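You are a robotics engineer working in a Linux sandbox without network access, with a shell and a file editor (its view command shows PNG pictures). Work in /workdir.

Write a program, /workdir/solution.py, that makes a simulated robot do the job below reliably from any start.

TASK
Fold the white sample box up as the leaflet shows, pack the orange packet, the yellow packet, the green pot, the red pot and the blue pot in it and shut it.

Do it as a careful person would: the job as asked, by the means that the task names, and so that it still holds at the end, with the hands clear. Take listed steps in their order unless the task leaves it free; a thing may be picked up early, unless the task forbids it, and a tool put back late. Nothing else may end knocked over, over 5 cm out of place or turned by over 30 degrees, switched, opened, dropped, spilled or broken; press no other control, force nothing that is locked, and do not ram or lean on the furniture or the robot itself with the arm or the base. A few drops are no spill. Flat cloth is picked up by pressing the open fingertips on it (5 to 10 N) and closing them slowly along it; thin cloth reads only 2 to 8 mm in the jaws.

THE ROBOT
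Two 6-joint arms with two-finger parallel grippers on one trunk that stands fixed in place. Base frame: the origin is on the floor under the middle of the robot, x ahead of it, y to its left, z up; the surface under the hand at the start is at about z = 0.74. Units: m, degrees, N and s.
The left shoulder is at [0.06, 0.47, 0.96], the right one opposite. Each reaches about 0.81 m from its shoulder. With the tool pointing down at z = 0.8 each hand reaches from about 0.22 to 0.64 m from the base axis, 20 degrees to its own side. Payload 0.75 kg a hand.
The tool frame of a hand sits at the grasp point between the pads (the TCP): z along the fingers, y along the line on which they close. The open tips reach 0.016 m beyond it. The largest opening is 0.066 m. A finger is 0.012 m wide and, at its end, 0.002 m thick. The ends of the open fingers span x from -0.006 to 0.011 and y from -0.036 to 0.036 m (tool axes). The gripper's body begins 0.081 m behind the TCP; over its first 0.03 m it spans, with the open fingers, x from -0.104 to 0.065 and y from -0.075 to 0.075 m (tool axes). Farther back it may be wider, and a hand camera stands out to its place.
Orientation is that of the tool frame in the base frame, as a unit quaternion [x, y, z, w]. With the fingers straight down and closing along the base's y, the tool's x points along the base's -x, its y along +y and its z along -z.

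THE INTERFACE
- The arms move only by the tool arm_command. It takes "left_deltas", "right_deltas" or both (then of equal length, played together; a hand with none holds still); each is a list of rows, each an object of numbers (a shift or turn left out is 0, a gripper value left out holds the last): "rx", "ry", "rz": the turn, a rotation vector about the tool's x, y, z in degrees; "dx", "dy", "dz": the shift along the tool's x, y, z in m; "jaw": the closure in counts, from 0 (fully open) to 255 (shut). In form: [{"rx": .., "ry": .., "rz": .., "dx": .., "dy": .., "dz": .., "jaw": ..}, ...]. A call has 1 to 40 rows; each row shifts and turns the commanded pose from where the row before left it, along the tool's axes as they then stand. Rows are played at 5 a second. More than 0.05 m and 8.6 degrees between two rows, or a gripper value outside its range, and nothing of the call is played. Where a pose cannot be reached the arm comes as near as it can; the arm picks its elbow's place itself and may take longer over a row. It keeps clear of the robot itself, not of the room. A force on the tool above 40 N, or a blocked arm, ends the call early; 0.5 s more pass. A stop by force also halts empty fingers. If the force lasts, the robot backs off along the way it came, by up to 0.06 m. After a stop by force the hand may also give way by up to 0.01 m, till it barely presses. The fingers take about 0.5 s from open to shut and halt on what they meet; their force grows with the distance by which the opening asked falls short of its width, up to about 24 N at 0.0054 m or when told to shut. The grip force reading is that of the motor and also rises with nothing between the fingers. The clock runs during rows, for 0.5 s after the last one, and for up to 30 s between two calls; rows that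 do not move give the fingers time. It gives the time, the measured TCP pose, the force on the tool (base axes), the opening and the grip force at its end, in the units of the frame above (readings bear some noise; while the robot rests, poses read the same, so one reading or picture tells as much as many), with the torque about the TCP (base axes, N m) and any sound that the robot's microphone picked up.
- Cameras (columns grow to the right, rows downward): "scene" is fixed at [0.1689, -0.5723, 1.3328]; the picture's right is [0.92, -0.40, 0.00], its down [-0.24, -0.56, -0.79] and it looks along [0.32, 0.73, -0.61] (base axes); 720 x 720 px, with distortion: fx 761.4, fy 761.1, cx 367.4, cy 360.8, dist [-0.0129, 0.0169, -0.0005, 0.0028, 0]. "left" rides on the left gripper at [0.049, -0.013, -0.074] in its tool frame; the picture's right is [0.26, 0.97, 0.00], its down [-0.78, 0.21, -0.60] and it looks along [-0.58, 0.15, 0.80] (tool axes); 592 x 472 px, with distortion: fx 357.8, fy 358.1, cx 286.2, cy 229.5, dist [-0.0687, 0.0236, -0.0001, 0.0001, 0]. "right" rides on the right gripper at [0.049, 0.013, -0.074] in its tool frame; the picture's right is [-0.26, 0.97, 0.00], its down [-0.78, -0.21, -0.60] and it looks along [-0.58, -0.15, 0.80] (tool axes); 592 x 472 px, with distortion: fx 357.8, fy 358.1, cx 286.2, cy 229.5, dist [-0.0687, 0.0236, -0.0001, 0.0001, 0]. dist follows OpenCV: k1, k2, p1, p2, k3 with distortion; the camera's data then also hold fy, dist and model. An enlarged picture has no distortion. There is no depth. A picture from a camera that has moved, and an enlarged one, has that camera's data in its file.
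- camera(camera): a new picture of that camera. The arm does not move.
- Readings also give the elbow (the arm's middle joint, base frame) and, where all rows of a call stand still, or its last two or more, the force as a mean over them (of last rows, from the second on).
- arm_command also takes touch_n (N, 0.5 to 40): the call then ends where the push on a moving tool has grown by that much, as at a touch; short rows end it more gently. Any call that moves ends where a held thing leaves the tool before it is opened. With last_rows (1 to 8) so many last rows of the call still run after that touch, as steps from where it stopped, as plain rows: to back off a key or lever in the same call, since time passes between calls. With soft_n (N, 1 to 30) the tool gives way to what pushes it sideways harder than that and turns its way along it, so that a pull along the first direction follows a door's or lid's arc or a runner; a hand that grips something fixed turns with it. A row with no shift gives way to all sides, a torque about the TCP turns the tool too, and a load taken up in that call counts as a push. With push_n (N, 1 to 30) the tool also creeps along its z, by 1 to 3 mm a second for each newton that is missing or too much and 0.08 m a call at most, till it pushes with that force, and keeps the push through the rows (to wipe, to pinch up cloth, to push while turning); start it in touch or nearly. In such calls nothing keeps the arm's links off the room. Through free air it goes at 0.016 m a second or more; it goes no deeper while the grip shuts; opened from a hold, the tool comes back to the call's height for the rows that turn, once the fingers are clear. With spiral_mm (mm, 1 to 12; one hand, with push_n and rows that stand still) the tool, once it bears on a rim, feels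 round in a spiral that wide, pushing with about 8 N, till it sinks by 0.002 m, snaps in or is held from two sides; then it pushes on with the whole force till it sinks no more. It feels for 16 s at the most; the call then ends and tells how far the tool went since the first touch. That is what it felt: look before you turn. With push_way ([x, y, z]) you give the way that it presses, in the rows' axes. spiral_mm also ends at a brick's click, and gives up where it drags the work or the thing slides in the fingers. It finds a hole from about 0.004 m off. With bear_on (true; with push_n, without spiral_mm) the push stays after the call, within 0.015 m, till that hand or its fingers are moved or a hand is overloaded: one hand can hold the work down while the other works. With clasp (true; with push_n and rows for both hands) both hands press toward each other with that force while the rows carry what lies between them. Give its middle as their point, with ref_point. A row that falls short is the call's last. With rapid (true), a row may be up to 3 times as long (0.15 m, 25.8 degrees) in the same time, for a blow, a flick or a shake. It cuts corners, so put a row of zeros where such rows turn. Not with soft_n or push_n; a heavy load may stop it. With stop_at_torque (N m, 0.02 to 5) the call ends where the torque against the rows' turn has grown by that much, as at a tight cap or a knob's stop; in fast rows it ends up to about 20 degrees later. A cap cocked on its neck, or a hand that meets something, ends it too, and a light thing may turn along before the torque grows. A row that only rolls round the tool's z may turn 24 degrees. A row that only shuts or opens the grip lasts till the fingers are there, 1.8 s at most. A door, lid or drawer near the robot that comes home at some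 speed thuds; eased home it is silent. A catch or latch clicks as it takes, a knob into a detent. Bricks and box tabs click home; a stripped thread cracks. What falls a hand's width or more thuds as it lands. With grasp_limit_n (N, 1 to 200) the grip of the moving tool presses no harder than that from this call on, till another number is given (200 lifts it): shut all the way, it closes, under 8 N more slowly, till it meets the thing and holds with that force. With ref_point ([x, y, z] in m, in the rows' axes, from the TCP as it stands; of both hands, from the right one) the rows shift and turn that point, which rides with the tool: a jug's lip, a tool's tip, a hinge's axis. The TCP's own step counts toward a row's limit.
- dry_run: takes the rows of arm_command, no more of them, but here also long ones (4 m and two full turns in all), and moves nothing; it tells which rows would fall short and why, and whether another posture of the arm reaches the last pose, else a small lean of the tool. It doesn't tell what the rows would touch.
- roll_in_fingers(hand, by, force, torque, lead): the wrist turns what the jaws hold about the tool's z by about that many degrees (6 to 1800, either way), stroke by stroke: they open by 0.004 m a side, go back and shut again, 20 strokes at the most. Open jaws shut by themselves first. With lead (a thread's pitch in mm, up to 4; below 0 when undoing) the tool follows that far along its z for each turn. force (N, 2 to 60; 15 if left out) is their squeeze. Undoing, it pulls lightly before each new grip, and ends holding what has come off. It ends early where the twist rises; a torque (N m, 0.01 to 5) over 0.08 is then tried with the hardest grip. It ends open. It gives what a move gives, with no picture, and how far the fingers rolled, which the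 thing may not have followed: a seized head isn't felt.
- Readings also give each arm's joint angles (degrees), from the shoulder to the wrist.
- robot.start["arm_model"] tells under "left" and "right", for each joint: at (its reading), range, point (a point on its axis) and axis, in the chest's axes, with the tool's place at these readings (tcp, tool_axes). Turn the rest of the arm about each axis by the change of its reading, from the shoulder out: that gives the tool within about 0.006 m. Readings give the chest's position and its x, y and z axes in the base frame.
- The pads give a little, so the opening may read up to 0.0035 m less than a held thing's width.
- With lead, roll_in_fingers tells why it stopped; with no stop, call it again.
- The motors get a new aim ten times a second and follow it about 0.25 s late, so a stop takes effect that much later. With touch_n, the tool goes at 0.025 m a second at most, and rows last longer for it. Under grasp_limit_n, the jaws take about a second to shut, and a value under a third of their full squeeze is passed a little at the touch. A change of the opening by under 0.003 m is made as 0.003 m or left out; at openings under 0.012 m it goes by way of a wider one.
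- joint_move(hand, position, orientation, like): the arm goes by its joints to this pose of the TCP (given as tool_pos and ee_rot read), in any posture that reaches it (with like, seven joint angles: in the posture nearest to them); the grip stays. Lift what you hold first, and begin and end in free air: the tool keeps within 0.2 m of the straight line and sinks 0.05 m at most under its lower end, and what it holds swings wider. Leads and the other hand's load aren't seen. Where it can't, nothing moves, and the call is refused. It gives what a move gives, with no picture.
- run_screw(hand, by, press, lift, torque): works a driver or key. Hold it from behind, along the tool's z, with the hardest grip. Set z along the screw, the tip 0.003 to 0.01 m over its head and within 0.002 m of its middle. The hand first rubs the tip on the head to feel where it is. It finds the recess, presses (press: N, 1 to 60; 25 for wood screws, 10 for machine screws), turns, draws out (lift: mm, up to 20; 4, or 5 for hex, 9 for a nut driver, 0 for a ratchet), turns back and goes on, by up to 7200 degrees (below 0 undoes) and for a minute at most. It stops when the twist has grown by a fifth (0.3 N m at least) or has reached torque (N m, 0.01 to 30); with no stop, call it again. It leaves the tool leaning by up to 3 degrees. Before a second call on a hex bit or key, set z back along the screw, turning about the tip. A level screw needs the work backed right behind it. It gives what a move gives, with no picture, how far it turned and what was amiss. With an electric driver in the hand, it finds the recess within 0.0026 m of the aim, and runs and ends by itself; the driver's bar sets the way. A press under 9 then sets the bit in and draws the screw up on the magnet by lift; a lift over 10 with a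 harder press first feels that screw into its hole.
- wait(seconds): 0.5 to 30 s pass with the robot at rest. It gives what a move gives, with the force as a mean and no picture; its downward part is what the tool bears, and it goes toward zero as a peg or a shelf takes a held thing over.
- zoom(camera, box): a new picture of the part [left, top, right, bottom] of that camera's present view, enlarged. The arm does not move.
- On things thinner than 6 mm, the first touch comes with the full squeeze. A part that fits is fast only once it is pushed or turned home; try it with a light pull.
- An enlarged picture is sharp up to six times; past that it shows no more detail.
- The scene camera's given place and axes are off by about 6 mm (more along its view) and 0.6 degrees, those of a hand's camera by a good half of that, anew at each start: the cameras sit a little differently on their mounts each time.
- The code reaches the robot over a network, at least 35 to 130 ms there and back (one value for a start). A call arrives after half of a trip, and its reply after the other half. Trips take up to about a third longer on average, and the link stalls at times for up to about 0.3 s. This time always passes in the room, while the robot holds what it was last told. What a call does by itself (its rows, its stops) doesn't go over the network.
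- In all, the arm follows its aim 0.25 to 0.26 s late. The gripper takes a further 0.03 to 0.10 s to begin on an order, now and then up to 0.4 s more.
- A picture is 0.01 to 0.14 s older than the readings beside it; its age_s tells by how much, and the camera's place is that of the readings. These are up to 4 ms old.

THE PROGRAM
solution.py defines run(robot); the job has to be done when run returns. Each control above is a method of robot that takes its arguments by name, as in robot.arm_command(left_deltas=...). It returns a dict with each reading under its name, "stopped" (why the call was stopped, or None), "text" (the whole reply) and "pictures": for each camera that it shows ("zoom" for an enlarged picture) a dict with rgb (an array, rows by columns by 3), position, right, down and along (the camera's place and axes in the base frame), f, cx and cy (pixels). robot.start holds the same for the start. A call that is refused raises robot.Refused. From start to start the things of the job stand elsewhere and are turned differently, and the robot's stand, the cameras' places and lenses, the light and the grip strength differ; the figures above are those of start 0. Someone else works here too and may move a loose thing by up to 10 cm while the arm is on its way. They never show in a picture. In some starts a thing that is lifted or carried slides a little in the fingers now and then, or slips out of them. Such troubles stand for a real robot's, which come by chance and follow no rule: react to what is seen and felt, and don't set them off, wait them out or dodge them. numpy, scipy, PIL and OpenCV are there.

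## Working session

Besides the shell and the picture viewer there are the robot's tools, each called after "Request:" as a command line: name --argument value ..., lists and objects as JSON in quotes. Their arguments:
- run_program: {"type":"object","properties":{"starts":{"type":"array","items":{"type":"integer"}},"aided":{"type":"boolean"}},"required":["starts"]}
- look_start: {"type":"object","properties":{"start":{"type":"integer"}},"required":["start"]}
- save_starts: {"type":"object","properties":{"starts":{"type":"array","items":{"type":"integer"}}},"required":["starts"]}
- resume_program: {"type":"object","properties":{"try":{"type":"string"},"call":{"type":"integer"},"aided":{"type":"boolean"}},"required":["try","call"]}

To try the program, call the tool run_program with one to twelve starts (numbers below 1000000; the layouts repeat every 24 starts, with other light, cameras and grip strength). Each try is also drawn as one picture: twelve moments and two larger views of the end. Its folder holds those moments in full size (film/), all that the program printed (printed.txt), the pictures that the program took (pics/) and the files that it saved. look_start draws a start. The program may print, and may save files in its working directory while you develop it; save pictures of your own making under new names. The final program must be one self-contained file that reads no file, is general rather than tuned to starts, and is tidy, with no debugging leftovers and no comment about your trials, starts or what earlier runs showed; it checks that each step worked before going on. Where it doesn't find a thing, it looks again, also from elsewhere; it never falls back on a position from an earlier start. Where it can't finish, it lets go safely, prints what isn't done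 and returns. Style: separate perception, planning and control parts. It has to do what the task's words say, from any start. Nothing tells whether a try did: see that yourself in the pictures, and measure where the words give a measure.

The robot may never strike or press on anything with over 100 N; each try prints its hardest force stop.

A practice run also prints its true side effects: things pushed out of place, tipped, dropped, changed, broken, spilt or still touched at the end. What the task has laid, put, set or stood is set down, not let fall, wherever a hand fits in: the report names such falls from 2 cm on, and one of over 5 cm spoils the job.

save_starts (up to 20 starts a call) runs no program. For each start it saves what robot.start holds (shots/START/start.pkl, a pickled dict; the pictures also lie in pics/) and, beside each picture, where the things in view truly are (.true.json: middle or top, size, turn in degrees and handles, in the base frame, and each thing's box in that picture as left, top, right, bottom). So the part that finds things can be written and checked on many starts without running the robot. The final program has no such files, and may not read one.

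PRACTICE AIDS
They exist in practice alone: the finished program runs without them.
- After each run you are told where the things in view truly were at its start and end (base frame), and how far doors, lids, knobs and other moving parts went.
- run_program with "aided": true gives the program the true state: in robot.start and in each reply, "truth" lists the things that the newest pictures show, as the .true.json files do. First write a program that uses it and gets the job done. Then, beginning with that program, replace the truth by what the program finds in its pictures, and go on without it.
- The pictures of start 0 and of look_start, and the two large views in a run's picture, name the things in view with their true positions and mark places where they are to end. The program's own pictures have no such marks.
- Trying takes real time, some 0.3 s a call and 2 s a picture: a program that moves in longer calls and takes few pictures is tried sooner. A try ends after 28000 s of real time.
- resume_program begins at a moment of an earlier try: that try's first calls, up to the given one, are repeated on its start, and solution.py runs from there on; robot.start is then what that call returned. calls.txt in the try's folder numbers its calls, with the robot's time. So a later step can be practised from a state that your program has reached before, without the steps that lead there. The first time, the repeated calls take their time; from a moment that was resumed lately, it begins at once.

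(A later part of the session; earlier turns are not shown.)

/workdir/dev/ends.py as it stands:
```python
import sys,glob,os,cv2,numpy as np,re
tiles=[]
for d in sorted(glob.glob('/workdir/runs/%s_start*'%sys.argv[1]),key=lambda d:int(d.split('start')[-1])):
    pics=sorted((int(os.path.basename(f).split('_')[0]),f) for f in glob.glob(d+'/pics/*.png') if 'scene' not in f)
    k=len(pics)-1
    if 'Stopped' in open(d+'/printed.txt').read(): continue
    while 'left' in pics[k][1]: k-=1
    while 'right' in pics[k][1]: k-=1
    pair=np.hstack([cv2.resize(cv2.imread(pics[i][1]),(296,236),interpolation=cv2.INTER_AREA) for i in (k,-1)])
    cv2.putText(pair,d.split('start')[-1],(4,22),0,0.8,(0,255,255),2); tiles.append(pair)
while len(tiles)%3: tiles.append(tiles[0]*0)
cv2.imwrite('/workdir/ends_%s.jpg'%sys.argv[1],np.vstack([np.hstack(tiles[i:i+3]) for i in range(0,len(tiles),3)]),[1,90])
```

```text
Done: fold in the front ears.
Done: fold and lock the front wall.
Done: fold up the wings and the flap.
Done: draw the box near.
Done: pack the packets and the pots.
Done: shut the lid.
The box is folded, packed and shut.

start 136: the program ran to its end; ended at 1872 s after 924 calls; force stops 0; side effects: none; picture: runs/102_start136/film.png
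truly, at the start (base frame, m): white sample box middle [0.344, -0.018, 0.741], turned -180.0 degrees; orange packet middle [0.552, -0.062, 0.75], turned 14.0 degrees; white sample box inside top [0.344, -0.019, 0.743], turned -180.0 degrees; yellow packet middle [0.543, -0.212, 0.75], turned 1.0 degrees; green pot middle [0.487, 0.206, 0.75], turned -45.0 degrees; red pot middle [0.545, 0.105, 0.75], turned -103.0 degrees; blue pot middle [0.541, 0.002, 0.75], turned -89.0 degrees; white sample box wall top middle [0.344, 0.115, 0.741], turned to -0.0 degrees (shut 90.0, open 0.0); white sample box inner wall middle [0.343, 0.142, 0.741], turned to 0.0 degrees (shut 90.0, open 0.0); white sample box front wall middle [0.344, 0.088, 0.741], turned to -0.0 degrees (shut 90.0, open 0.0); white sample box right front ear middle [0.218, 0.089, 0.741], turned to -0.0 degrees (shut 90.0, open 0.0); white sample box left front ear middle [0.469, 0.09, 0.741], turned to -0.0 degrees (shut 90.0, open 0.0); white sample box back wall middle [0.345, -0.123, 0.741], turned to -0.0 degrees (shut 90.0, open 0.0); white sample box right side middle [0.219, -0.018, 0.741], turned to 0.0 degrees (shut 90.0, open 0.0); white sample box lid middle [0.345, -0.224, 0.741], turned to 0.0 degrees (shut 90.0, open 0.0); white sample box left side middle [0.47, -0.017, 0.741], turned to 0.0 degrees (shut 90.0, open 0.0)
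truly, at the end (base frame, m): white sample box inside top [0.343, 0.013, 0.743], turned -179.0 degrees; upright grey clip middle [0.375, -0.41, 0.753], turned -90.0 degrees; upright grey clip middle [0.375, -0.446, 0.753], turned -90.0 degrees; upright grey clip middle [0.375, -0.482, 0.753], turned -90.0 degrees; upright grey clip middle [0.375, -0.518, 0.753], turned -90.0 degrees; small red t-shirt middle [0.426, 0.505, 0.742], its own corners (two of the hem, then the upper outer ends) [[0.195, 0.338, 0.742], [0.195, 0.671, 0.742], [0.541, 0.757, 0.743], [0.541, 0.253, 0.743]], the middle of its top edge [0.629, 0.505, 0.742], 100% lying open; long sample strip middle [0.575, -0.41, 0.768], turned -90.0 degrees; short sample strip middle [0.562, -0.446, 0.762], turned -90.0 degrees; medium sample strip middle [0.567, -0.482, 0.765], turned -90.0 degrees; long sample strip middle [0.575, -0.518, 0.768], turned -90.0 degrees; white sample box wall top middle [0.342, 0.093, 0.789], turned to 91.2 degrees (shut 90.0, open 0.0); white sample box front wall middle [0.342, 0.096, 0.766], turned to 89.4 degrees (shut 90.0, open 0.0); white sample box back wall middle [0.344, -0.068, 0.766], turned to 87.9 degrees (shut 90.0, open 0.0); white sample box inner wall middle [0.342, 0.089, 0.766], turned to 88.0 degrees (shut 90.0, open 0.0); white sample box lid flap middle [0.342, 0.085, 0.763], turned to 85.2 degrees (shut 90.0, open 0.0); white sample box right back ear middle [0.269, -0.065, 0.766], turned to 89.4 degrees (shut 90.0, open 0.0)
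truly, parts that move: white sample box wall top turns from 90 (shut) to 0 (open) degrees: -0 at the start, -0 to 101.9 on the way, 91.2 at the end; white sample box inner wall turns from 90 (shut) to 0 (open) degrees: 0 at the start, -1.2 to 109.3 on the way, 88 at the end; white sample box front wall turns from 90 (shut) to 0 (open) degrees: -0 at the start, -0.1 to 90.5 on the way, 89.4 at the end; white sample box right front ear turns from 90 (shut) to 0 (open) degrees: -0 at the start, -4.4 to 123.2 on the way, 89.6 at the end; white sample box left front ear turns from 90 (shut) to 0 (open) degrees: -0 at the start, -5.6 to 121.7 on the way, 89.6 at the end; white sample box back wall turns from 90 (shut) to 0 (open) degrees: -0 at the start, -1.3 to 90.5 on the way, 87.9 at the end; white sample box right side turns from 90 (shut) to 0 (open) degrees: 0 at the start, 0 to 136.2 on the way, 89.6 at the end; white sample box lid turns from 90 (shut) to 0 (open) degrees: 0 at the start, -0.1 to 94.5 on the way, 94.5 at the end
Done: find the blank.
Done: fold up the far side.
Done: make room.
Done: fold up the near side.
Done: fold in the back ears.
Done: fold in the front ears.
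Done: fold and lock the front wall.
Done: fold up the wings and the flap.
Done: draw the box near.
Done: pack the packets and the pots.
Done: shut the lid.
The box is folded, packed and shut.

start 137: the program ran to its end; ended at 1848 s after 881 calls; force stops 0; side effects: none; picture: runs/102_start137/film.png
truly, at the start (base frame, m): white sample box middle [0.392, 0.061, 0.741], turned 167.0 degrees; orange packet middle [0.575, -0.054, 0.75], turned 46.0 degrees; white sample box inside top [0.392, 0.059, 0.743], turned 167.0 degrees; yellow packet middle [0.583, -0.213, 0.75], turned 13.0 degrees; green pot middle [0.6, 0.19, 0.75], turned -82.0 degrees; red pot middle [0.587, 0.1, 0.75], turned -52.0 degrees; blue pot middle [0.588, 0.025, 0.75], turned -94.0 degrees; white sample box right side middle [0.27, 0.089, 0.741], turned to 0.0 degrees (shut 90.0, open 0.0); white sample box right front ear middle [0.295, 0.194, 0.741], turned to -0.0 degrees (shut 90.0, open 0.0); white sample box front wall middle [0.416, 0.164, 0.741], turned to -0.0 degrees (shut 90.0, open 0.0); white sample box right lid wing middle [0.232, -0.117, 0.741], turned to 0.0 degrees (shut 90.0, open 0.0); white sample box wall top middle [0.423, 0.19, 0.741], turned to -0.0 degrees (shut 90.0, open 0.0); white sample box lid middle [0.345, -0.14, 0.741], turned to 0.0 degrees (shut 90.0, open 0.0); white sample box inner wall middle [0.429, 0.216, 0.741], turned to -0.0 degrees (shut 90.0, open 0.0); white sample box right back ear middle [0.246, -0.013, 0.741], turned to 0.0 degrees (shut 90.0, open 0.0); white sample box back wall middle [0.368, -0.042, 0.741], turned to -0.0 degrees (shut 90.0, open 0.0)
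truly, at the end (base frame, m): white sample box middle [0.344, 0.048, 0.741], turned -179.0 degrees; white sample box inside top [0.344, 0.046, 0.743], turned -179.0 degrees; upright grey clip middle [0.425, -0.41, 0.753], turned -90.0 degrees; upright grey clip middle [0.425, -0.446, 0.753], turned -90.0 degrees; upright grey clip middle [0.425, -0.482, 0.753], turned -90.0 degrees; upright grey clip middle [0.425, -0.518, 0.753], turned -90.0 degrees; small red t-shirt middle [0.476, 0.505, 0.742], its own corners (two of the hem, then the upper outer ends) [[0.245, 0.338, 0.742], [0.245, 0.671, 0.742], [0.591, 0.757, 0.743], [0.591, 0.253, 0.743]], the middle of its top edge [0.679, 0.505, 0.742], 100% lying open; white sample box wall top middle [0.342, 0.126, 0.79], turned to 90.4 degrees (shut 90.0, open 0.0); white sample box front wall middle [0.342, 0.13, 0.766], turned to 89.4 degrees (shut 90.0, open 0.0); white sample box inner wall middle [0.343, 0.123, 0.766], turned to 88.7 degrees (shut 90.0, open 0.0); white sample box lid flap middle [0.343, 0.118, 0.763], turned to 84.7 degrees (shut 90.0, open 0.0); long sample strip middle [0.625, -0.41, 0.768], turned -90.0 degrees; short sample strip middle [0.612, -0.446, 0.762], turned -90.0 degrees; medium sample strip middle [0.617, -0.482, 0.765], turned -90.0 degrees; long sample strip middle [0.625, -0.518, 0.768], turned -90.0 degrees; white sample box lid middle [0.344, 0.041, 0.786], turned to 94.9 degrees (shut 90.0, open 0.0)
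truly, parts that move: white sample box right side turns from 90 (shut) to 0 (open) degrees: 0 at the start, 0 to 145.2 on the way, 89.7 at the end; white sample box right front ear turns from 90 (shut) to 0 (open) degrees: -0 at the start, -23.6 to 118.1 on the way, 89.6 at the end; white sample box front wall turns from 90 (shut) to 0 (open) degrees: -0 at the start, -0.1 to 90.1 on the way, 89.4 at the end; white sample box right lid wing turns from 90 (shut) to 0 (open) degrees: 0 at the start, 0 to 160 on the way, 94.3 at the end; white sample box wall top turns from 90 (shut) to 0 (open) degrees: -0 at the start, -0 to 104 on the way, 90.4 at the end; white sample box lid turns from 90 (shut) to 0 (open) degrees: 0 at the start, -0.2 to 94.9 on the way, 94.9 at the end; white sample box inner wall turns from 90 (shut) to 0 (open) degrees: -0 at the start, -1.1 to 109.2 on the way, 88.7 at the end; white sample box right back ear turns from 90 (shut) to 0 (open) degrees: 0 at the start, -23.6 to 148.4 on the way, 89.4 at the end
Done: find the blank.
Done: fold up the far side.
Done: make room.
Done: fold up the near side.
Done: fold in the back ears.
Done: fold in the front ears.
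Done: fold and lock the front wall.
Done: fold up the wings and the flap.
Done: draw the box near.
Done: pack the packets and the pots.
Done: shut the lid.
The box is folded, packed and shut.

start 138: the program ran to its end; ended at 1769 s after 852 calls; force stops 0; side effects: none; picture: runs/102_start138/film.png
truly, at the start (base frame, m): white sample box middle [0.351, 0.049, 0.741], turned 147.0 degrees; orange packet middle [0.527, -0.123, 0.75], turned -34.0 degrees; white sample box inside top [0.35, 0.048, 0.743], turned 147.0 degrees; yellow packet middle [0.568, -0.237, 0.75], turned -180.0 degrees; green pot middle [0.526, 0.22, 0.75], turned -93.0 degrees; red pot middle [0.59, 0.128, 0.75], turned -94.0 degrees; blue pot middle [0.55, -0.039, 0.75], turned 175.0 degrees; white sample box front wall middle [0.408, 0.138, 0.741], turned to -0.0 degrees (shut 90.0, open 0.0); white sample box right side middle [0.245, 0.117, 0.741], turned to 0.0 degrees (shut 90.0, open 0.0); white sample box right front ear middle [0.304, 0.207, 0.741], turned to -0.0 degrees (shut 90.0, open 0.0); white sample box wall top middle [0.423, 0.161, 0.741], turned to -0.0 degrees (shut 90.0, open 0.0); white sample box inner wall middle [0.438, 0.184, 0.741], turned to -0.0 degrees (shut 90.0, open 0.0); white sample box back wall middle [0.294, -0.04, 0.741], turned to -0.0 degrees (shut 90.0, open 0.0); white sample box right back ear middle [0.189, 0.028, 0.741], turned to 0.0 degrees (shut 90.0, open 0.0); white sample box left side middle [0.457, -0.019, 0.741], turned to 0.0 degrees (shut 90.0, open 0.0); white sample box left front ear middle [0.515, 0.072, 0.741], turned to -0.0 degrees (shut 90.0, open 0.0)
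truly, at the end (base frame, m): white sample box inside top [0.351, 0.071, 0.743], turned -180.0 degrees; upright grey clip middle [0.425, -0.41, 0.753], turned -90.0 degrees; upright grey clip middle [0.425, -0.446, 0.753], turned -90.0 degrees; upright grey clip middle [0.425, -0.482, 0.753], turned -90.0 degrees; upright grey clip middle [0.425, -0.518, 0.753], turned -90.0 degrees; small red t-shirt middle [0.476, 0.505, 0.742], its own corners (two of the hem, then the upper outer ends) [[0.244, 0.339, 0.742], [0.244, 0.672, 0.742], [0.591, 0.758, 0.743], [0.591, 0.253, 0.743]], the middle of its top edge [0.679, 0.505, 0.742], 100% lying open; white sample box wall top middle [0.35, 0.151, 0.789], turned to 94.9 degrees (shut 90.0, open 0.0); white sample box front wall middle [0.35, 0.154, 0.766], turned to 89.4 degrees (shut 90.0, open 0.0); white sample box inner wall middle [0.35, 0.147, 0.765], turned to 84.2 degrees (shut 90.0, open 0.0); white sample box right front ear middle [0.278, 0.15, 0.766], turned to 89.6 degrees (shut 90.0, open 0.0); white sample box lid flap middle [0.351, 0.143, 0.763], turned to 84.7 degrees (shut 90.0, open 0.0); long sample strip middle [0.625, -0.41, 0.768], turned -90.0 degrees; short sample strip middle [0.612, -0.446, 0.762], turned -90.0 degrees; medium sample strip middle [0.617, -0.482, 0.765], turned -90.0 degrees; long sample strip middle [0.625, -0.518, 0.768], turned -90.0 degrees; white sample box lid middle [0.351, 0.065, 0.786], turned to 94.9 degrees (shut 90.0, open 0.0)
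truly, parts that move: white sample box front wall turns from 90 (shut) to 0 (open) degrees: -0 at the start, -0.1 to 90.5 on the way, 89.4 at the end; white sample box right side turns from 90 (shut) to 0 (open) degrees: 0 at the start, 0 to 135.4 on the way, 89.8 at the end; white sample box right front ear turns from 90 (shut) to 0 (open) degrees: -0 at the start, -2.1 to 124.2 on the way, 89.6 at the end; white sample box wall top turns from 90 (shut) to 0 (open) degrees: -0 at the start, -0 to 101.6 on the way, 94.9 at the end; white sample box inner wall turns from 90 (shut) to 0 (open) degrees: -0 at the start, -1.2 to 109.4 on the way, 84.2 at the end; white sample box back wall turns from 90 (shut) to 0 (open) degrees: -0 at the start, -0.8 to 90.6 on the way, 87.5 at the end; white sample box right back ear turns from 90 (shut) to 0 (open) degrees: 0 at the start, -2.1 to 150.3 on the way, 89.4 at the end; white sample box left side turns from 90 (shut) to 0 (open) degrees: 0 at the start, 0 to 146.9 on the way, 89.8 at the end
Done: find the blank.
Done: fold up the far side.
Done: make room.
Done: fold up the near side.
Done: fold in the back ears.
Done: fold in the front ears.
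Done: fold and lock the front wall.
Done: fold up the wings and the flap.
Done: draw the box near.
Done: pack the packets and the pots.
Done: shut the lid.
The box is folded, packed and shut.

start 139: the program ran to its end; ended at 1989 s after 953 calls; force stops 1, the hardest at 45 N; side effects: none; picture: runs/102_start139/film.png
truly, at the start (base frame, m): white sample box middle [0.379, 0.109, 0.741], turned 150.0 degrees; orange packet middle [0.56, -0.015, 0.75], turned -75.0 degrees; white sample box inside top [0.378, 0.107, 0.743], turned 150.0 degrees; yellow packet middle [0.582, -0.131, 0.75], turned 11.0 degrees; green pot middle [0.599, 0.26, 0.75], turned -79.0 degrees; red pot middle [0.6, 0.158, 0.75], turned -102.0 degrees; blue pot middle [0.602, 0.058, 0.75], turned -87.0 degrees; white sample box lid middle [0.275, -0.069, 0.741], turned to -0.0 degrees (shut 90.0, open 0.0); white sample box back wall middle [0.325, 0.017, 0.741], turned to -0.0 degrees (shut 90.0, open 0.0); white sample box lid flap middle [0.226, -0.152, 0.741], turned to 0.0 degrees (shut 90.0, open 0.0); white sample box right lid wing middle [0.174, -0.014, 0.741], turned to 0.0 degrees (shut 90.0, open 0.0); white sample box left lid wing middle [0.373, -0.13, 0.741], turned to 0.0 degrees (shut 90.0, open 0.0); white sample box inner wall middle [0.459, 0.247, 0.741], turned to -0.0 degrees (shut 90.0, open 0.0); white sample box right back ear middle [0.217, 0.081, 0.741], turned to 0.0 degrees (shut 90.0, open 0.0); white sample box left back ear middle [0.434, -0.045, 0.741], turned to 0.0 degrees (shut 90.0, open 0.0); white sample box wall top middle [0.446, 0.224, 0.741], turned to -0.0 degrees (shut 90.0, open 0.0)
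truly, at the end (base frame, m): white sample box middle [0.351, 0.089, 0.741], turned -179.0 degrees; white sample box inside top [0.351, 0.088, 0.743], turned -179.0 degrees; upright grey clip middle [0.425, -0.396, 0.753], turned -90.0 degrees; upright grey clip middle [0.425, -0.36, 0.753], turned -90.0 degrees; upright grey clip middle [0.425, -0.432, 0.753], turned -90.0 degrees; upright grey clip middle [0.425, -0.468, 0.753], turned -90.0 degrees; white sample box wall top middle [0.35, 0.168, 0.789], turned to 90.6 degrees (shut 90.0, open 0.0); white sample box front wall middle [0.35, 0.171, 0.766], turned to 89.4 degrees (shut 90.0, open 0.0); small red t-shirt middle [0.476, 0.555, 0.742], its own corners (two of the hem, then the upper outer ends) [[0.245, 0.388, 0.742], [0.245, 0.721, 0.742], [0.591, 0.807, 0.743], [0.591, 0.303, 0.743]], the middle of its top edge [0.679, 0.555, 0.742], 100% lying open; white sample box inner wall middle [0.35, 0.164, 0.766], turned to 88.6 degrees (shut 90.0, open 0.0); white sample box lid flap middle [0.35, 0.16, 0.77], turned to 86.9 degrees (shut 90.0, open 0.0); long sample strip middle [0.625, -0.36, 0.768], turned -90.0 degrees; short sample strip middle [0.612, -0.396, 0.762], turned -90.0 degrees; medium sample strip middle [0.617, -0.432, 0.765], turned -90.0 degrees; long sample strip middle [0.625, -0.468, 0.768], turned -90.0 degrees; white sample box lid middle [0.351, 0.082, 0.789], turned to 92.7 degrees (shut 90.0, open 0.0)
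truly, parts that move: white sample box lid turns from 90 (shut) to 0 (open) degrees: -0 at the start, -0.1 to 93.5 on the way, 92.7 at the end; white sample box back wall turns from 90 (shut) to 0 (open) degrees: -0 at the start, -0.5 to 90.5 on the way, 87.4 at the end; white sample box lid flap turns from 90 (shut) to 0 (open) degrees: 0 at the start, 0 to 127.8 on the way, 86.9 at the end; white sample box right lid wing turns from 90 (shut) to 0 (open) degrees: 0 at the start, 0 to 160.6 on the way, 95.1 at the end; white sample box left lid wing turns from 90 (shut) to 0 (open) degrees: 0 at the start, 0 to 156.5 on the way, 91.6 at the end; white sample box inner wall turns from 90 (shut) to 0 (open) degrees: -0 at the start, -1.3 to 108.1 on the way, 88.6 at the end; white sample box right back ear turns from 90 (shut) to 0 (open) degrees: 0 at the start, -2.7 to 149.7 on the way, 89.4 at the end; white sample box left back ear turns from 90 (shut) to 0 (open) degrees: 0 at the start, -29.3 to 146.9 on the way, 89.4 at the end
Done: find the blank.
Done: fold up the far side.
Done: make room.
Setback: stopped in row 19 (left hand): the force on the tool passed its limit at 45 N (the readings are from after the stop); the commanded pose is now the measured one.
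Done: fold up the near side.
Done: fold in the back ears.
Done: fold in the front ears.
Done: fold and lock the front wall.
Done: fold up the wings and the flap.
Done: draw the box near.
Done: pack the packets and the pots.
Done: shut the lid.
The box is folded, packed and shut.

start 141: the program ran to its end; ended at 1808 s after 905 calls; force stops 0; side effects: none; picture: runs/102_start141/film.png
truly, at the start (base frame, m): white sample box middle [0.311, -0.069, 0.741], turned 144.0 degrees; orange packet middle [0.505, -0.167, 0.75], turned 13.0 degrees; white sample box inside top [0.31, -0.07, 0.743], turned 144.0 degrees; yellow packet middle [0.526, -0.285, 0.75], turned 125.0 degrees; green pot middle [0.504, 0.139, 0.75], turned -106.0 degrees; red pot middle [0.541, 0.044, 0.75], turned -96.0 degrees; blue pot middle [0.553, -0.097, 0.75], turned -89.0 degrees; white sample box right front ear middle [0.273, 0.092, 0.741], turned to -0.0 degrees (shut 90.0, open 0.0); white sample box inner wall middle [0.406, 0.061, 0.741], turned to -0.0 degrees (shut 90.0, open 0.0); white sample box wall top middle [0.39, 0.039, 0.741], turned to -0.0 degrees (shut 90.0, open 0.0); white sample box front wall middle [0.374, 0.017, 0.741], turned to -0.0 degrees (shut 90.0, open 0.0); white sample box right side middle [0.21, 0.006, 0.741], turned to 0.0 degrees (shut 90.0, open 0.0); white sample box back wall middle [0.249, -0.154, 0.741], turned to -0.0 degrees (shut 90.0, open 0.0); white sample box left front ear middle [0.476, -0.056, 0.741], turned to -0.0 degrees (shut 90.0, open 0.0); white sample box left back ear middle [0.35, -0.228, 0.741], turned to 0.0 degrees (shut 90.0, open 0.0); white sample box left side middle [0.413, -0.143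, 0.741], turned to 0.0 degrees (shut 90.0, open 0.0)
truly, at the end (base frame, m): white sample box middle [0.35, 0.011, 0.741], turned 179.0 degrees; white sample box inside top [0.35, 0.009, 0.743], turned 179.0 degrees; upright grey clip middle [0.375, -0.46, 0.753], turned -90.0 degrees; small red t-shirt middle [0.426, 0.455, 0.742], its own corners (two of the hem, then the upper outer ends) [[0.194, 0.289, 0.742], [0.194, 0.622, 0.742], [0.541, 0.708, 0.743], [0.541, 0.203, 0.743]], the middle of its top edge [0.629, 0.455, 0.742], 100% lying open; upright grey clip middle [0.375, -0.496, 0.753], turned -90.0 degrees; upright grey clip middle [0.375, -0.532, 0.753], turned -90.0 degrees; upright grey clip middle [0.375, -0.568, 0.753], turned -90.0 degrees; long sample strip middle [0.575, -0.46, 0.768], turned -90.0 degrees; short sample strip middle [0.562, -0.496, 0.762], turned -90.0 degrees; medium sample strip middle [0.567, -0.532, 0.765], turned -90.0 degrees; white sample box wall top middle [0.352, 0.09, 0.789], turned to 92.0 degrees (shut 90.0, open 0.0); white sample box front wall middle [0.352, 0.093, 0.766], turned to 89.4 degrees (shut 90.0, open 0.0); white sample box back wall middle [0.349, -0.071, 0.766], turned to 87.5 degrees (shut 90.0, open 0.0); white sample box inner wall middle [0.352, 0.086, 0.766], turned to 87.1 degrees (shut 90.0, open 0.0); white sample box lid flap middle [0.352, 0.081, 0.763], turned to 84.7 degrees (shut 90.0, open 0.0)
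truly, parts that move: white sample box right front ear turns from 90 (shut) to 0 (open) degrees: -0 at the start, -7.4 to 125.1 on the way, 89.6 at the end; white sample box inner wall turns from 90 (shut) to 0 (open) degrees: -0 at the start, -1 to 108.6 on the way, 87.1 at the end; white sample box wall top turns from 90 (shut) to 0 (open) degrees: -0 at the start, -0 to 103 on the way, 92 at the end; white sample box front wall turns from 90 (shut) to 0 (open) degrees: -0 at the start, -0.1 to 90.6 on the way, 89.4 at the end; white sample box right side turns from 90 (shut) to 0 (open) degrees: 0 at the start, 0 to 138.1 on the way, 89.7 at the end; white sample box back wall turns from 90 (shut) to 0 (open) degrees: -0 at the start, -1.1 to 90.5 on the way, 87.5 at the end; white sample box left front ear turns from 90 (shut) to 0 (open) degrees: -0 at the start, -5.2 to 122.3 on the way, 89.6 at the end; white sample box left back ear turns from 90 (shut) to 0 (open) degrees: 0 at the start, -5.1 to 151.7 on the way, 89.4 at the end
Done: find the blank.
Done: fold up the far side.
Done: make room.
Done: fold up the near side.
Done: fold in the back ears.
Done: fold in the front ears.
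Done: fold and lock the front wall.
Done: fold up the wings and the flap.
Done: draw the box near.
Done: pack the packets and the pots.
Done: shut the lid.
The box is folded, packed and shut.

start 142: the program ran to its end; ended at 1887 s after 890 calls; force stops 0; side effects: none; picture: runs/102_start142/film.png
truly, at the start (base frame, m): white sample box middle [0.313, 0.007, 0.741], turned 153.0 degrees; orange packet middle [0.537, -0.053, 0.75], turned -83.0 degrees; white sample box inside top [0.312, 0.005, 0.743], turned 153.0 degrees; yellow packet middle [0.455, -0.161, 0.75], turned 111.0 degrees; green pot middle [0.443, 0.223, 0.75], turned -111.0 degrees; red pot middle [0.522, 0.187, 0.75], turned -126.0 degrees; blue pot middle [0.543, 0.047, 0.75], turned -93.0 degrees; white sample box left back ear middle [0.376, -0.144, 0.741], turned to 0.0 degrees (shut 90.0, open 0.0); white sample box back wall middle [0.264, -0.087, 0.741], turned to -0.0 degrees (shut 90.0, open 0.0); white sample box left side middle [0.425, -0.051, 0.741], turned to 0.0 degrees (shut 90.0, open 0.0); white sample box left lid wing middle [0.319, -0.232, 0.741], turned to 0.0 degrees (shut 90.0, open 0.0); white sample box lid middle [0.218, -0.176, 0.741], turned to -0.0 degrees (shut 90.0, open 0.0); white sample box left front ear middle [0.474, 0.045, 0.741], turned to -0.0 degrees (shut 90.0, open 0.0); white sample box front wall middle [0.362, 0.101, 0.741], turned to -0.0 degrees (shut 90.0, open 0.0); white sample box right back ear middle [0.153, -0.029, 0.741], turned to 0.0 degrees (shut 90.0, open 0.0); white sample box right side middle [0.201, 0.065, 0.741], turned to 0.0 degrees (shut 90.0, open 0.0)
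truly, at the end (base frame, m): white sample box middle [0.356, 0.018, 0.741], turned -179.0 degrees; white sample box inside top [0.356, 0.016, 0.743], turned -179.0 degrees; upright grey clip middle [0.375, -0.396, 0.753], turned -90.0 degrees; upright grey clip middle [0.375, -0.36, 0.753], turned -90.0 degrees; upright grey clip middle [0.375, -0.432, 0.753], turned -90.0 degrees; upright grey clip middle [0.375, -0.468, 0.753], turned -90.0 degrees; small red t-shirt middle [0.426, 0.555, 0.742], its own corners (two of the hem, then the upper outer ends) [[0.195, 0.388, 0.742], [0.195, 0.721, 0.742], [0.541, 0.807, 0.743], [0.541, 0.303, 0.743]], the middle of its top edge [0.629, 0.555, 0.742], 100% lying open; long sample strip middle [0.575, -0.36, 0.768], turned -90.0 degrees; short sample strip middle [0.562, -0.396, 0.762], turned -90.0 degrees; medium sample strip middle [0.567, -0.432, 0.765], turned -90.0 degrees; long sample strip middle [0.575, -0.468, 0.768], turned -90.0 degrees; white sample box wall top middle [0.355, 0.097, 0.789], turned to 92.2 degrees (shut 90.0, open 0.0); white sample box front wall middle [0.355, 0.1, 0.766], turned to 89.4 degrees (shut 90.0, open 0.0); white sample box inner wall middle [0.355, 0.093, 0.766], turned to 87.0 degrees (shut 90.0, open 0.0); white sample box lid flap middle [0.355, 0.088, 0.766], turned to 85.8 degrees (shut 90.0, open 0.0); white sample box back wall middle [0.356, -0.065, 0.766], turned to 87.5 degrees (shut 90.0, open 0.0)
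truly, parts that move: white sample box left back ear turns from 90 (shut) to 0 (open) degrees: 0 at the start, -26.6 to 148.5 on the way, 89.4 at the end; white sample box back wall turns from 90 (shut) to 0 (open) degrees: -0 at the start, -1.5 to 90.7 on the way, 87.5 at the end; white sample box left side turns from 90 (shut) to 0 (open) degrees: 0 at the start, 0 to 145.7 on the way, 89.5 at the end; white sample box left lid wing turns from 90 (shut) to 0 (open) degrees: 0 at the start, 0 to 156.5 on the way, 92.1 at the end; white sample box lid turns from 90 (shut) to 0 (open) degrees: -0 at the start, -0.1 to 94.8 on the way, 93.9 at the end; white sample box left front ear turns from 90 (shut) to 0 (open) degrees: -0 at the start, -26.6 to 121.8 on the way, 89.6 at the end; white sample box front wall turns from 90 (shut) to 0 (open) degrees: -0 at the start, -0.7 to 90.5 on the way, 89.4 at the end; white sample box right back ear turns from 90 (shut) to 0 (open) degrees: 0 at the start, -5.3 to 147 on the way, 89.4 at the end
Done: find the blank.
Done: fold up the far side.
Done: make room.
Done: fold up the near side.
Done: fold in the back ears.
Done: fold in the front ears.
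Done: fold and lock the front wall.
Done: fold up the wings and the flap.
Done: draw the box near.
Done: pack the packets and the pots.
Done: shut the lid.
The box is folded, packed and shut.

start 143: the program ran to its end; ended at 1315 s after 625 calls; force stops 0; side effects: none; picture: runs/102_start143/film.png
truly, at the start (base frame, m): white sample box middle [0.338, 0.108, 0.741], turned -176.0 degrees; orange packet middle [0.546, -0.102, 0.75], turned -90.0 degrees; white sample box inside top [0.338, 0.106, 0.743], turned -176.0 degrees; yellow packet middle [0.55, -0.235, 0.75], turned 5.0 degrees; green pot middle [0.53, 0.193, 0.75], turned -74.0 degrees; red pot middle [0.538, 0.106, 0.75], turned -106.0 degrees; blue pot middle [0.527, 0.009, 0.75], turned 170.0 degrees; white sample box front wall middle [0.331, 0.213, 0.741], turned to -0.0 degrees (shut 90.0, open 0.0); white sample box wall top middle [0.329, 0.24, 0.741], turned to -0.0 degrees (shut 90.0, open 0.0); white sample box inner wall middle [0.327, 0.267, 0.741], turned to -0.0 degrees (shut 90.0, open 0.0); white sample box left front ear middle [0.456, 0.223, 0.741], turned to -0.0 degrees (shut 90.0, open 0.0); white sample box left side middle [0.463, 0.116, 0.741], turned to 0.0 degrees (shut 90.0, open 0.0); white sample box right front ear middle [0.205, 0.206, 0.741], turned to -0.0 degrees (shut 90.0, open 0.0); upright grey clip middle [0.375, -0.518, 0.753], turned -90.0 degrees; white sample box right side middle [0.213, 0.099, 0.741], turned to 0.0 degrees (shut 90.0, open 0.0); upright grey clip middle [0.375, -0.482, 0.753], turned -90.0 degrees
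truly, at the end (base frame, m): white sample box middle [0.383, 0.081, 0.742], turned 179.0 degrees; orange packet middle [0.575, -0.103, 0.75], turned -115.0 degrees; white sample box inside top [0.383, 0.079, 0.743], turned 179.0 degrees; yellow packet middle [0.55, -0.235, 0.75], turned 5.0 degrees; green pot middle [0.569, 0.192, 0.75], turned -74.0 degrees; red pot middle [0.571, 0.103, 0.75], turned -107.0 degrees; blue pot middle [0.562, 0.012, 0.75], turned 171.0 degrees; white sample box inner wall middle [0.385, 0.213, 0.792], turned to 51.0 degrees (shut 90.0, open 0.0); white sample box wall top middle [0.384, 0.207, 0.767], turned to 1.2 degrees (shut 90.0, open 0.0); white sample box left back ear middle [0.461, 0.0, 0.77], turned to 86.5 degrees (shut 90.0, open 0.0); white sample box right back ear middle [0.299, 0.003, 0.772], turned to 87.6 degrees (shut 90.0, open 0.0); white sample box back wall middle [0.382, -0.025, 0.742], turned to -0.0 degrees (shut 90.0, open 0.0); white sample box front wall middle [0.384, 0.184, 0.754], turned to 29.9 degrees (shut 90.0, open 0.0); white sample box left front ear middle [0.462, 0.168, 0.77], turned to 70.0 degrees (shut 90.0, open 0.0); white sample box left side middle [0.488, 0.08, 0.765], turned to 80.4 degrees (shut 90.0, open 0.0); white sample box right front ear middle [0.302, 0.17, 0.773], turned to 69.6 degrees (shut 90.0, open 0.0)
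truly, parts that move: white sample box front wall turns from 90 (shut) to 0 (open) degrees: -0 at the start, -0.1 to 65.6 on the way, 29.9 at the end; white sample box wall top turns from 90 (shut) to 0 (open) degrees: -0 at the start, -0.1 to 14.1 on the way, 1.2 at the end; white sample box inner wall turns from 90 (shut) to 0 (open) degrees: -0 at the start, -0.1 to 94.9 on the way, 51 at the end; white sample box left front ear turns from 90 (shut) to 0 (open) degrees: -0 at the start, -27.9 to 123.6 on the way, 70 at the end; white sample box left side turns from 90 (shut) to 0 (open) degrees: 0 at the start, 0 to 146.7 on the way, 80.4 at the end; white sample box right front ear turns from 90 (shut) to 0 (open) degrees: -0 at the start, -28.3 to 122.3 on the way, 69.6 at the end; white sample box right side turns from 90 (shut) to 0 (open) degrees: 0 at the start, 0 to 147.3 on the way, 72.7 at the end; white sample box lid flap turns from 90 (shut) to 0 (open) degrees: 0 at the start, 0 to 0 on the way, -0 at the end
Done: find the blank.
Done: fold up the far side.
Done: make room.
Done: fold up the near side.
Done: fold in the back ears.
Done: fold in the front ears.
Setback: the fingers missed the inner wall.
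Setback: the fingers missed the inner wall.
Setback: the fingers missed the inner wall.
Setback: the fingers missed the inner wall.
Setback: the fingers missed the inner wall.
Setback: the fingers missed the inner wall.
Setback: the fingers missed the inner wall.
Stopped, because the fingers missed the inner wall. Not done: fold and lock the front wall; fold up the wings and the flap; draw the box near; pack the packets and the pots; shut the lid
```

```bash
cd /workdir; python3 dev/ends.py 102; sed -n '/^class Fold/,/^def haul/p' p/60_skills.py | grep -v '#dev$'; sed -n '/^def crease_front/,/^def crease_back/p' p/60_skills.py | grep -v '#dev$'; sed -n '/^def on_inner_wall/,/^def /p' p/*.py; grep -n camera runs/102_start143/calls.txt | tail -32 | cut -d: -f2 | tr '\n' ';'
```

```text
class Fold:
    """Strokes that fold a panel up: the inner fingertip stands on its parent, the outer one works its free edge."""

    def __init__(self, arm, straddle, depth, angle):
        self.arm, self.straddle, self.depth, self.angle = arm, straddle, depth, angle
        self.inner = 0.0

    def at(self, roll, width, up=3.0):
        return self.straddle.at(-1, self.inner, up, roll, width)

    def tip(self, finger):
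        return apply(inv(self.straddle.crease) @ self.arm.pose, fingertip(finger * self.straddle.outer, self.arm.opening))


    def stand(self, inner, roll, width, force):
        """Sets the inner fingertip on the parent panel, with the outer one beyond the free edge."""
        self.inner = inner
        self.arm.come_down(self.at(roll, width, 17 + self.depth * sin(self.angle)), width, 45)
        self.arm.move(self.at(roll, width, 11), To(), speed=70)
        self.arm.settle()
        self.arm.touch_down(self.at(roll, width), force)

    def let_go(self, roll):
        width = self.arm.width = self.arm.opening
        self.inner = self.tip(-1)[0]
        self.arm.leave(To(self.at(roll - 2, width + 4), width + 4, push=12), To(self.at(roll - 10, OPEN, 5), OPEN, push=0, rows=3),
                       self.at(5, OPEN, 70))

    def prise(self, tilt, shove, top=24):
        """Lifts a panel that lies flat: the outer fingertip slides in along the table till it meets the edge, and rises with it.

        The tilt sets that fingertip higher; the shove presses it harder on the edge, but may slide the box.
        """
        arm, width, inward = self.arm, min(OPEN, self.depth + 24), -shove * self.straddle.crease[:3, 0]
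        self.stand(self.depth + 5 - width, tilt - 2.8, width, 26)
        for roll in (-2.4, -2.4, -2.4, -2.2, -1.8, -1.3, -0.8):
            arm.move(To(self.at(tilt + roll, arm.opening - 3), arm.width - 3.3, push=arm.bearing_down(27), rows=2), To(), grip=16)
            if arm.grip > 11:
                break
        self.inner, width = self.tip(-1)[0], arm.opening
        arm.move(To(self.at(0, width), width - 8, push=arm.push + inward / 2, rows=3), To())
        arm.move(To(self.at(3, width), push=arm.bearing_down(27) + inward / 2, rows=2), *[self.at(roll, width) for roll in (6, 10, 14)], swing=15)
        self.inner = self.tip(-1)[0]
        arm.move(*[To(self.at(roll, arm.opening), min(arm.width, width - roll / 3), push=arm.bearing_down(24) * Z) for roll in (19, top)],
                 swing=20, grip=9)
        arm.body.wait(3)
        self.let_go(top)

    def roll_up(self):
        """Takes an edge that stands a little off the table, and rolls the hand over it."""
        arm, reach = self.arm, self.depth * cos(self.angle)
        width = min(OPEN, reach + 24)
        self.stand(reach + 5 - width, -1, width, 28)
        arm.move(To(self.at(-1, width - 6), width - 14, rows=4), To(), speed=25, grip=9)
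        for rolls, grip in (((5, 10, 15, 20), 9), ((26, 32), 7), ((39, FULL_ROLL), 5)):
            arm.move(*[To(self.at(roll, arm.opening), max(arm.opening - 10, 8), push=arm.bearing_down(23)) for roll in rolls], swing=20, grip=grip)
        arm.body.wait(4)
        self.let_go(FULL_ROLL)

    def press_over(self, angle):
        """Draws a raised panel over toward the inner finger, to an angle well past upright, so that it keeps its fold."""
        arm, reach = self.arm, self.depth * cos(self.angle)
        inner = max(-28, reach + 5 - OPEN)
        self.stand(inner, 0, min(OPEN, reach + 16 - inner), 25)
        *way, last = [To(self.at(roll, width), width, rows=2) for roll, width in plan_press(self.depth, inner, self.angle, angle)]
        arm.move(*way, To(), swing=20, grip=24)
        arm.move(To(push=arm.bearing_down(24)), last, pause(0.6))
        arm.body.wait(10)
        arm.leave(To(self.at(FULL_ROLL - 8, 34, 3.5), 34, push=8, rows=5), To(self.at(12, 48, 5), 48, push=0, rows=4), self.at(5, 48, 70))


def pinch(arm, goal, way_in, width=34):
    """Closes the fingers on the card."""
    arm.come_down(way_in, min(width, OPEN), 45)
    arm.move(goal, To(width=0, rows=round(width / 17)), pause(0.6), speed=60, grip=20)
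    if not 1 < arm.opening < 8:
        raise Setback("the fingers missed the card")


def pull(arm, box, distance):
    """Draws the flat blank toward the robot, with the fingertips on its floor."""
    start = box.frame() @ tool_at([0, 0, CARD], pointing_down(-90 * OWN_SIDE[arm.hand]))
    arm.pin(start, OPEN, 17)
    arm.move(pose(-distance * X) @ start, To(), speed=50)
    arm.lift_off()


def haul(arm, box, start, end):
def crease_front(arm, box):
    """Takes the inner wall by its raised edge, and breaks in the creases of the front wall and the wall's top."""
    straddle = Straddle(arm.hand, box.crease("front wall"))

    def under(out, up):
        return straddle.at(1, out, up, -42, 24)

    def holding(*angles, distance=25):
        return straddle.at(0, *on_inner_wall(angles, distance), sum(angles) - 90, 0)

    arm.come_down(under(111, 14), 24)
    arm.move(under(103, 7), under(83, 7), under(73, 12), under(*on_inner_wall((10, 26, 5), 23, 1.5)), To(), speed=40)
    arm.move(To(holding(16, 27, 5), 0, rows=4), pause(0.6), grip=24)
    if arm.opening < 1:
        raise Setback("the fingers missed the inner wall")
    arm.move(*[holding(angle, 28, 6) for angle in (30, 45, 60, 75)], pause(1), swing=25, speed=80)
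    arm.move(holding(62, 40, 9), holding(48, 55, 12), holding(36, 72, 15), holding(26, 90, 16), pause(2), swing=25, speed=60)
    arm.leave(holding(40, 50, 3), To(width=30, rows=2), holding(40, 50, 3, distance=80), speed=70, grip=FULL_GRIP)


def roll_in(arm, box):
    """Pushes the front wall up, rolls the inner wall down over the ears and squeezes both together. Tells whether they met."""
    straddle = Straddle(arm.hand, box.crease("front wall"))
    angles = np.array([box.angles[name] for name in FRONT])

    def pushing(out, up):
        return straddle.at(-1, out, up, -45, 51)

    arm.travel(pushing(*on_inner_wall(angles, 75, 30)), 51)
    arm.move(pushing(*on_inner_wall(angles, 33, 18)), To(), speed=GENTLY)
    arm.settle()
    arm.move(pushing(*on_inner_wall(angles + [3, 2, 1], 33, 3.5)), pushing(*on_inner_wall((56, 58, 3), 28, 3.5)), pushing(-5, 72), To(), speed=60)
    for way in (((-11, 66, 2), (-14, 60, 5), (-15, 55, 7), (-15, 52, 9)), ((-15, 56, 3), (-15, 52, 9), (-15, 55, 4))):
        arm.move(*[To(pushing(out, up), push=push, rows=3) for out, up, push in way], To(), speed=30)
    for inner, outer, push, firmly in (((-14, 55), (10, 21), 2, False), ((-21, 55), (5, 21), 2, True), ((-30, 55), (1, 21), 2, True),
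                                       ((-32, 50), (1, 21), 6, False), ((-32, 42), (1, 21), 7, True), ((-31, 32), (2, 19), 6, False),
                                       ((-31, 21), (3, 14), 5, False)):
        arm.move(To(*straddle.spanning(inner, outer), push=arm.push * [1, 1, 0] - push * Z, rows=2), To(), speed=30)
        if firmly:
            arm.insist(12, straddle.crease[:3, :2].T, 1.5)
    return seat_tabs(arm, box)


def seat_tabs(arm, box):
    """Squeezes the front wall and the inner wall together, and draws the tabs down into their slots. Tells whether the walls met."""
    straddle = Straddle(arm.hand, box.crease("front wall"))
    for _ in range(3):
        arm.move(To(straddle.at(1, 2.5, 16, 0, 31), 31, push=0, rows=3), To(), speed=30)
        arm.insist(14, tolerance=2, tries=3)
        arm.move(*[To(straddle.at(1, 1.5, up, 0, width), width, rows=3) for up, width in ((13, 24), (13, 18), (15, 12))],
                 To(straddle.at(1, 1.5, 17, 0, 9), 0, push=0, rows=4), pause(1.2), grip=FULL_GRIP)
        if arm.opening < 11:
            break
    doubled = 5 < arm.opening < 11
    if doubled:
        arm.move(To(straddle.at(1, 1.5, 10, 0, 9), push=6, rows=6), To(), grip=10)
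        arm.bear_down(24)
    arm.move(To(push=0, rows=3), To(width=30, rows=3))
    arm.leave(straddle.at(0, -3.5, 75, 0, 0), grip=FULL_GRIP)
    return doubled


def press_tabs_home(arm, box):
    """Presses on the top of the doubled wall."""
    goal = box.frame() @ tool_at([0, PANELS["front wall"].hinge[1] - 5, 51], pointing_down(-90), np.array([2.5, 0, 16]))
    arm.come_down(raised(goal, 12), 10, 18)
    arm.touch_down(goal, 29)
    arm.lift_off(30)


def crease_back(arm, box):
def on_inner_wall(angles, distance, outside=0.0):
    """A point (out, up from the front crease) on the inner wall, for these angles of the front's three creases."""
    ways = [np.array([cos(a), sin(a)]) for a in [*np.cumsum(angles), sum(angles) - 90]]
    return np.array([0, CARD / 2]) + np.array([48.1, 6.8, distance, outside]) @ ways


def from_front(box, v, z, lean, edge):
330 631.8 s camera;333 639.4 s camera;350 698.1 s camera;355 710.8 s camera;364 726.5 s camera;366 729.1 s camera;382 763.6 s camera;387 772.2 s camera;402 805.8 s camera;407 814.5 s camera;426 863.7 s camera;442 901.2 s camera;458 941.4 s camera;460 946.8 s camera;473 979.5 s camera;475 985.0 s camera;491 1026.1 s camera;493 1031.4 s camera;511 1074.1 s camera;513 1079.4 s camera;515 1087.3 s camera;529 1107.0 s camera;531 1109.6 s camera;548 1148.3 s camera;550 1153.6 s camera;570 1198.8 s camera;572 1204.1 s camera;588 1245.1 s camera;590 1250.5 s camera;592 1258.3 s camera;608 1280.0 s camera;610 1282.7 s camera;
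```

View /workdir/ends_102.jpg

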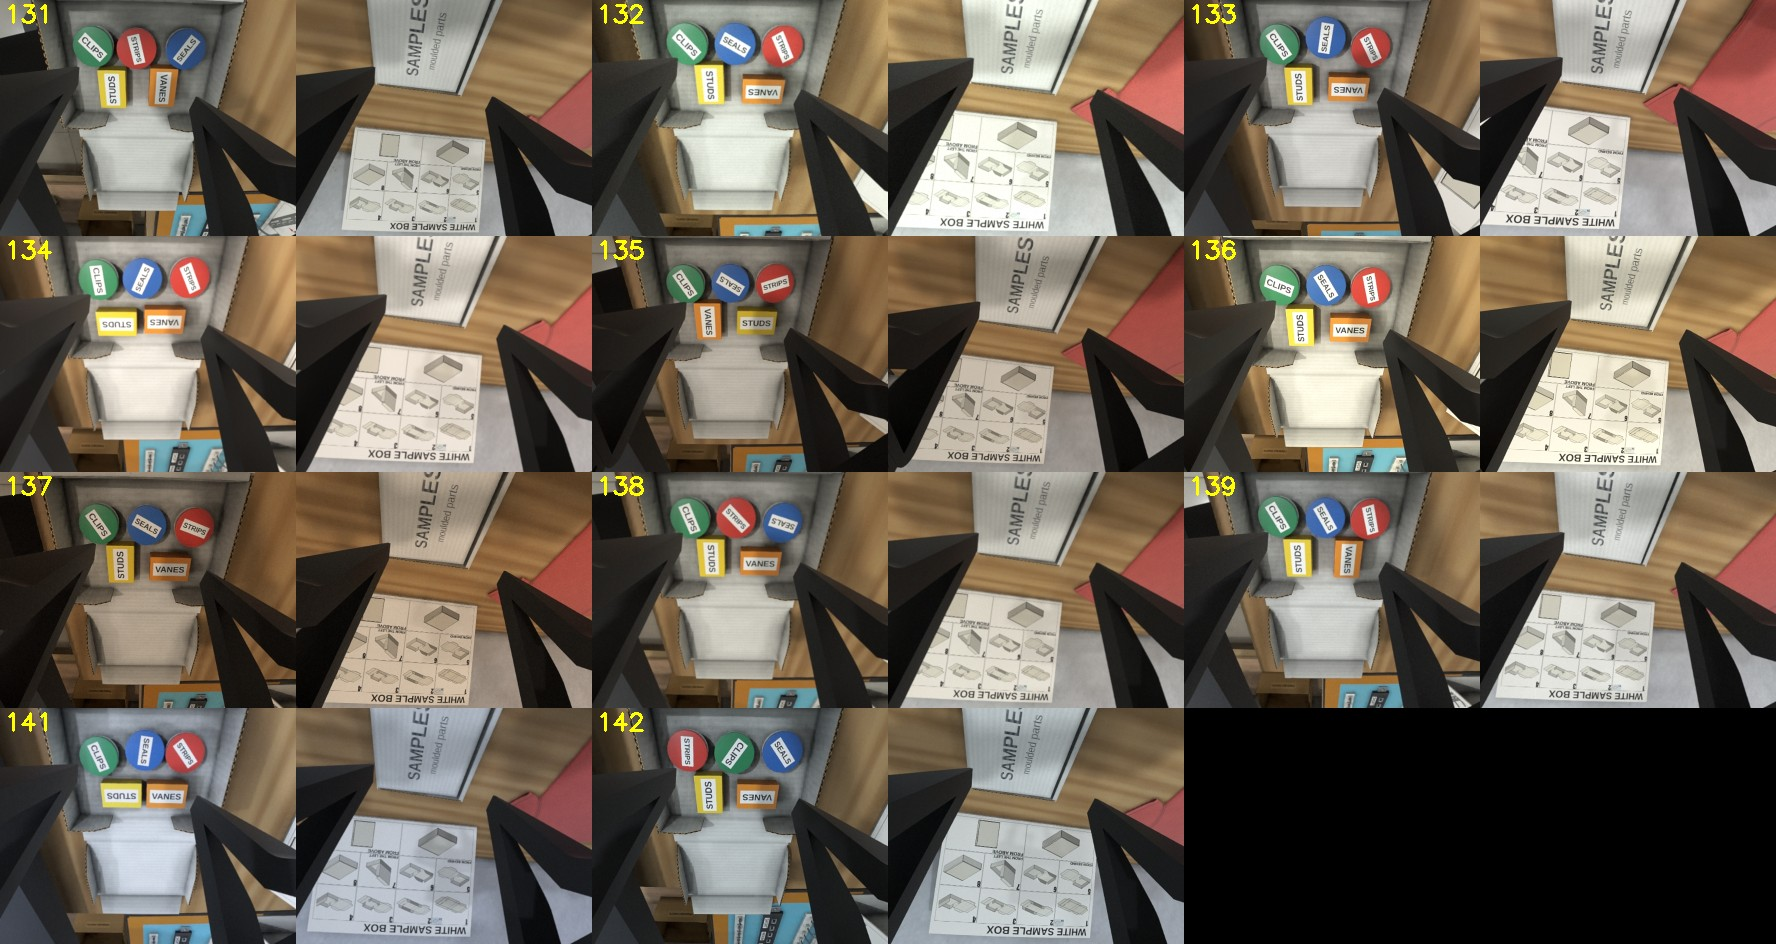

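```bash
cd /workdir; python3 - <<'E'
import glob,os,cv2,numpy as np
pics=sorted((int(os.path.basename(f).split('_')[0]),f) for f in glob.glob('runs/102_start143/pics/*.png'))
sel=pics[-24:-12]
ims=[]
for n,f in sel:
    im=cv2.resize(cv2.imread(f),(444,354),interpolation=cv2.INTER_AREA); cv2.putText(im,str(n),(4,22),0,0.8,(0,255,255),2); ims.append(im)
cv2.imwrite('f143.jpg',np.vstack([np.hstack(ims[i:i+4]) for i in (0,4,8)]))
print([n for n,_ in pics[-24:]])
E
```

```text
[452, 458, 478, 495, 511, 513, 527, 529, 546, 548, 567, 569, 571, 585, 587, 605, 607, 628, 630, 647, 649, 651, 667, 669]
```

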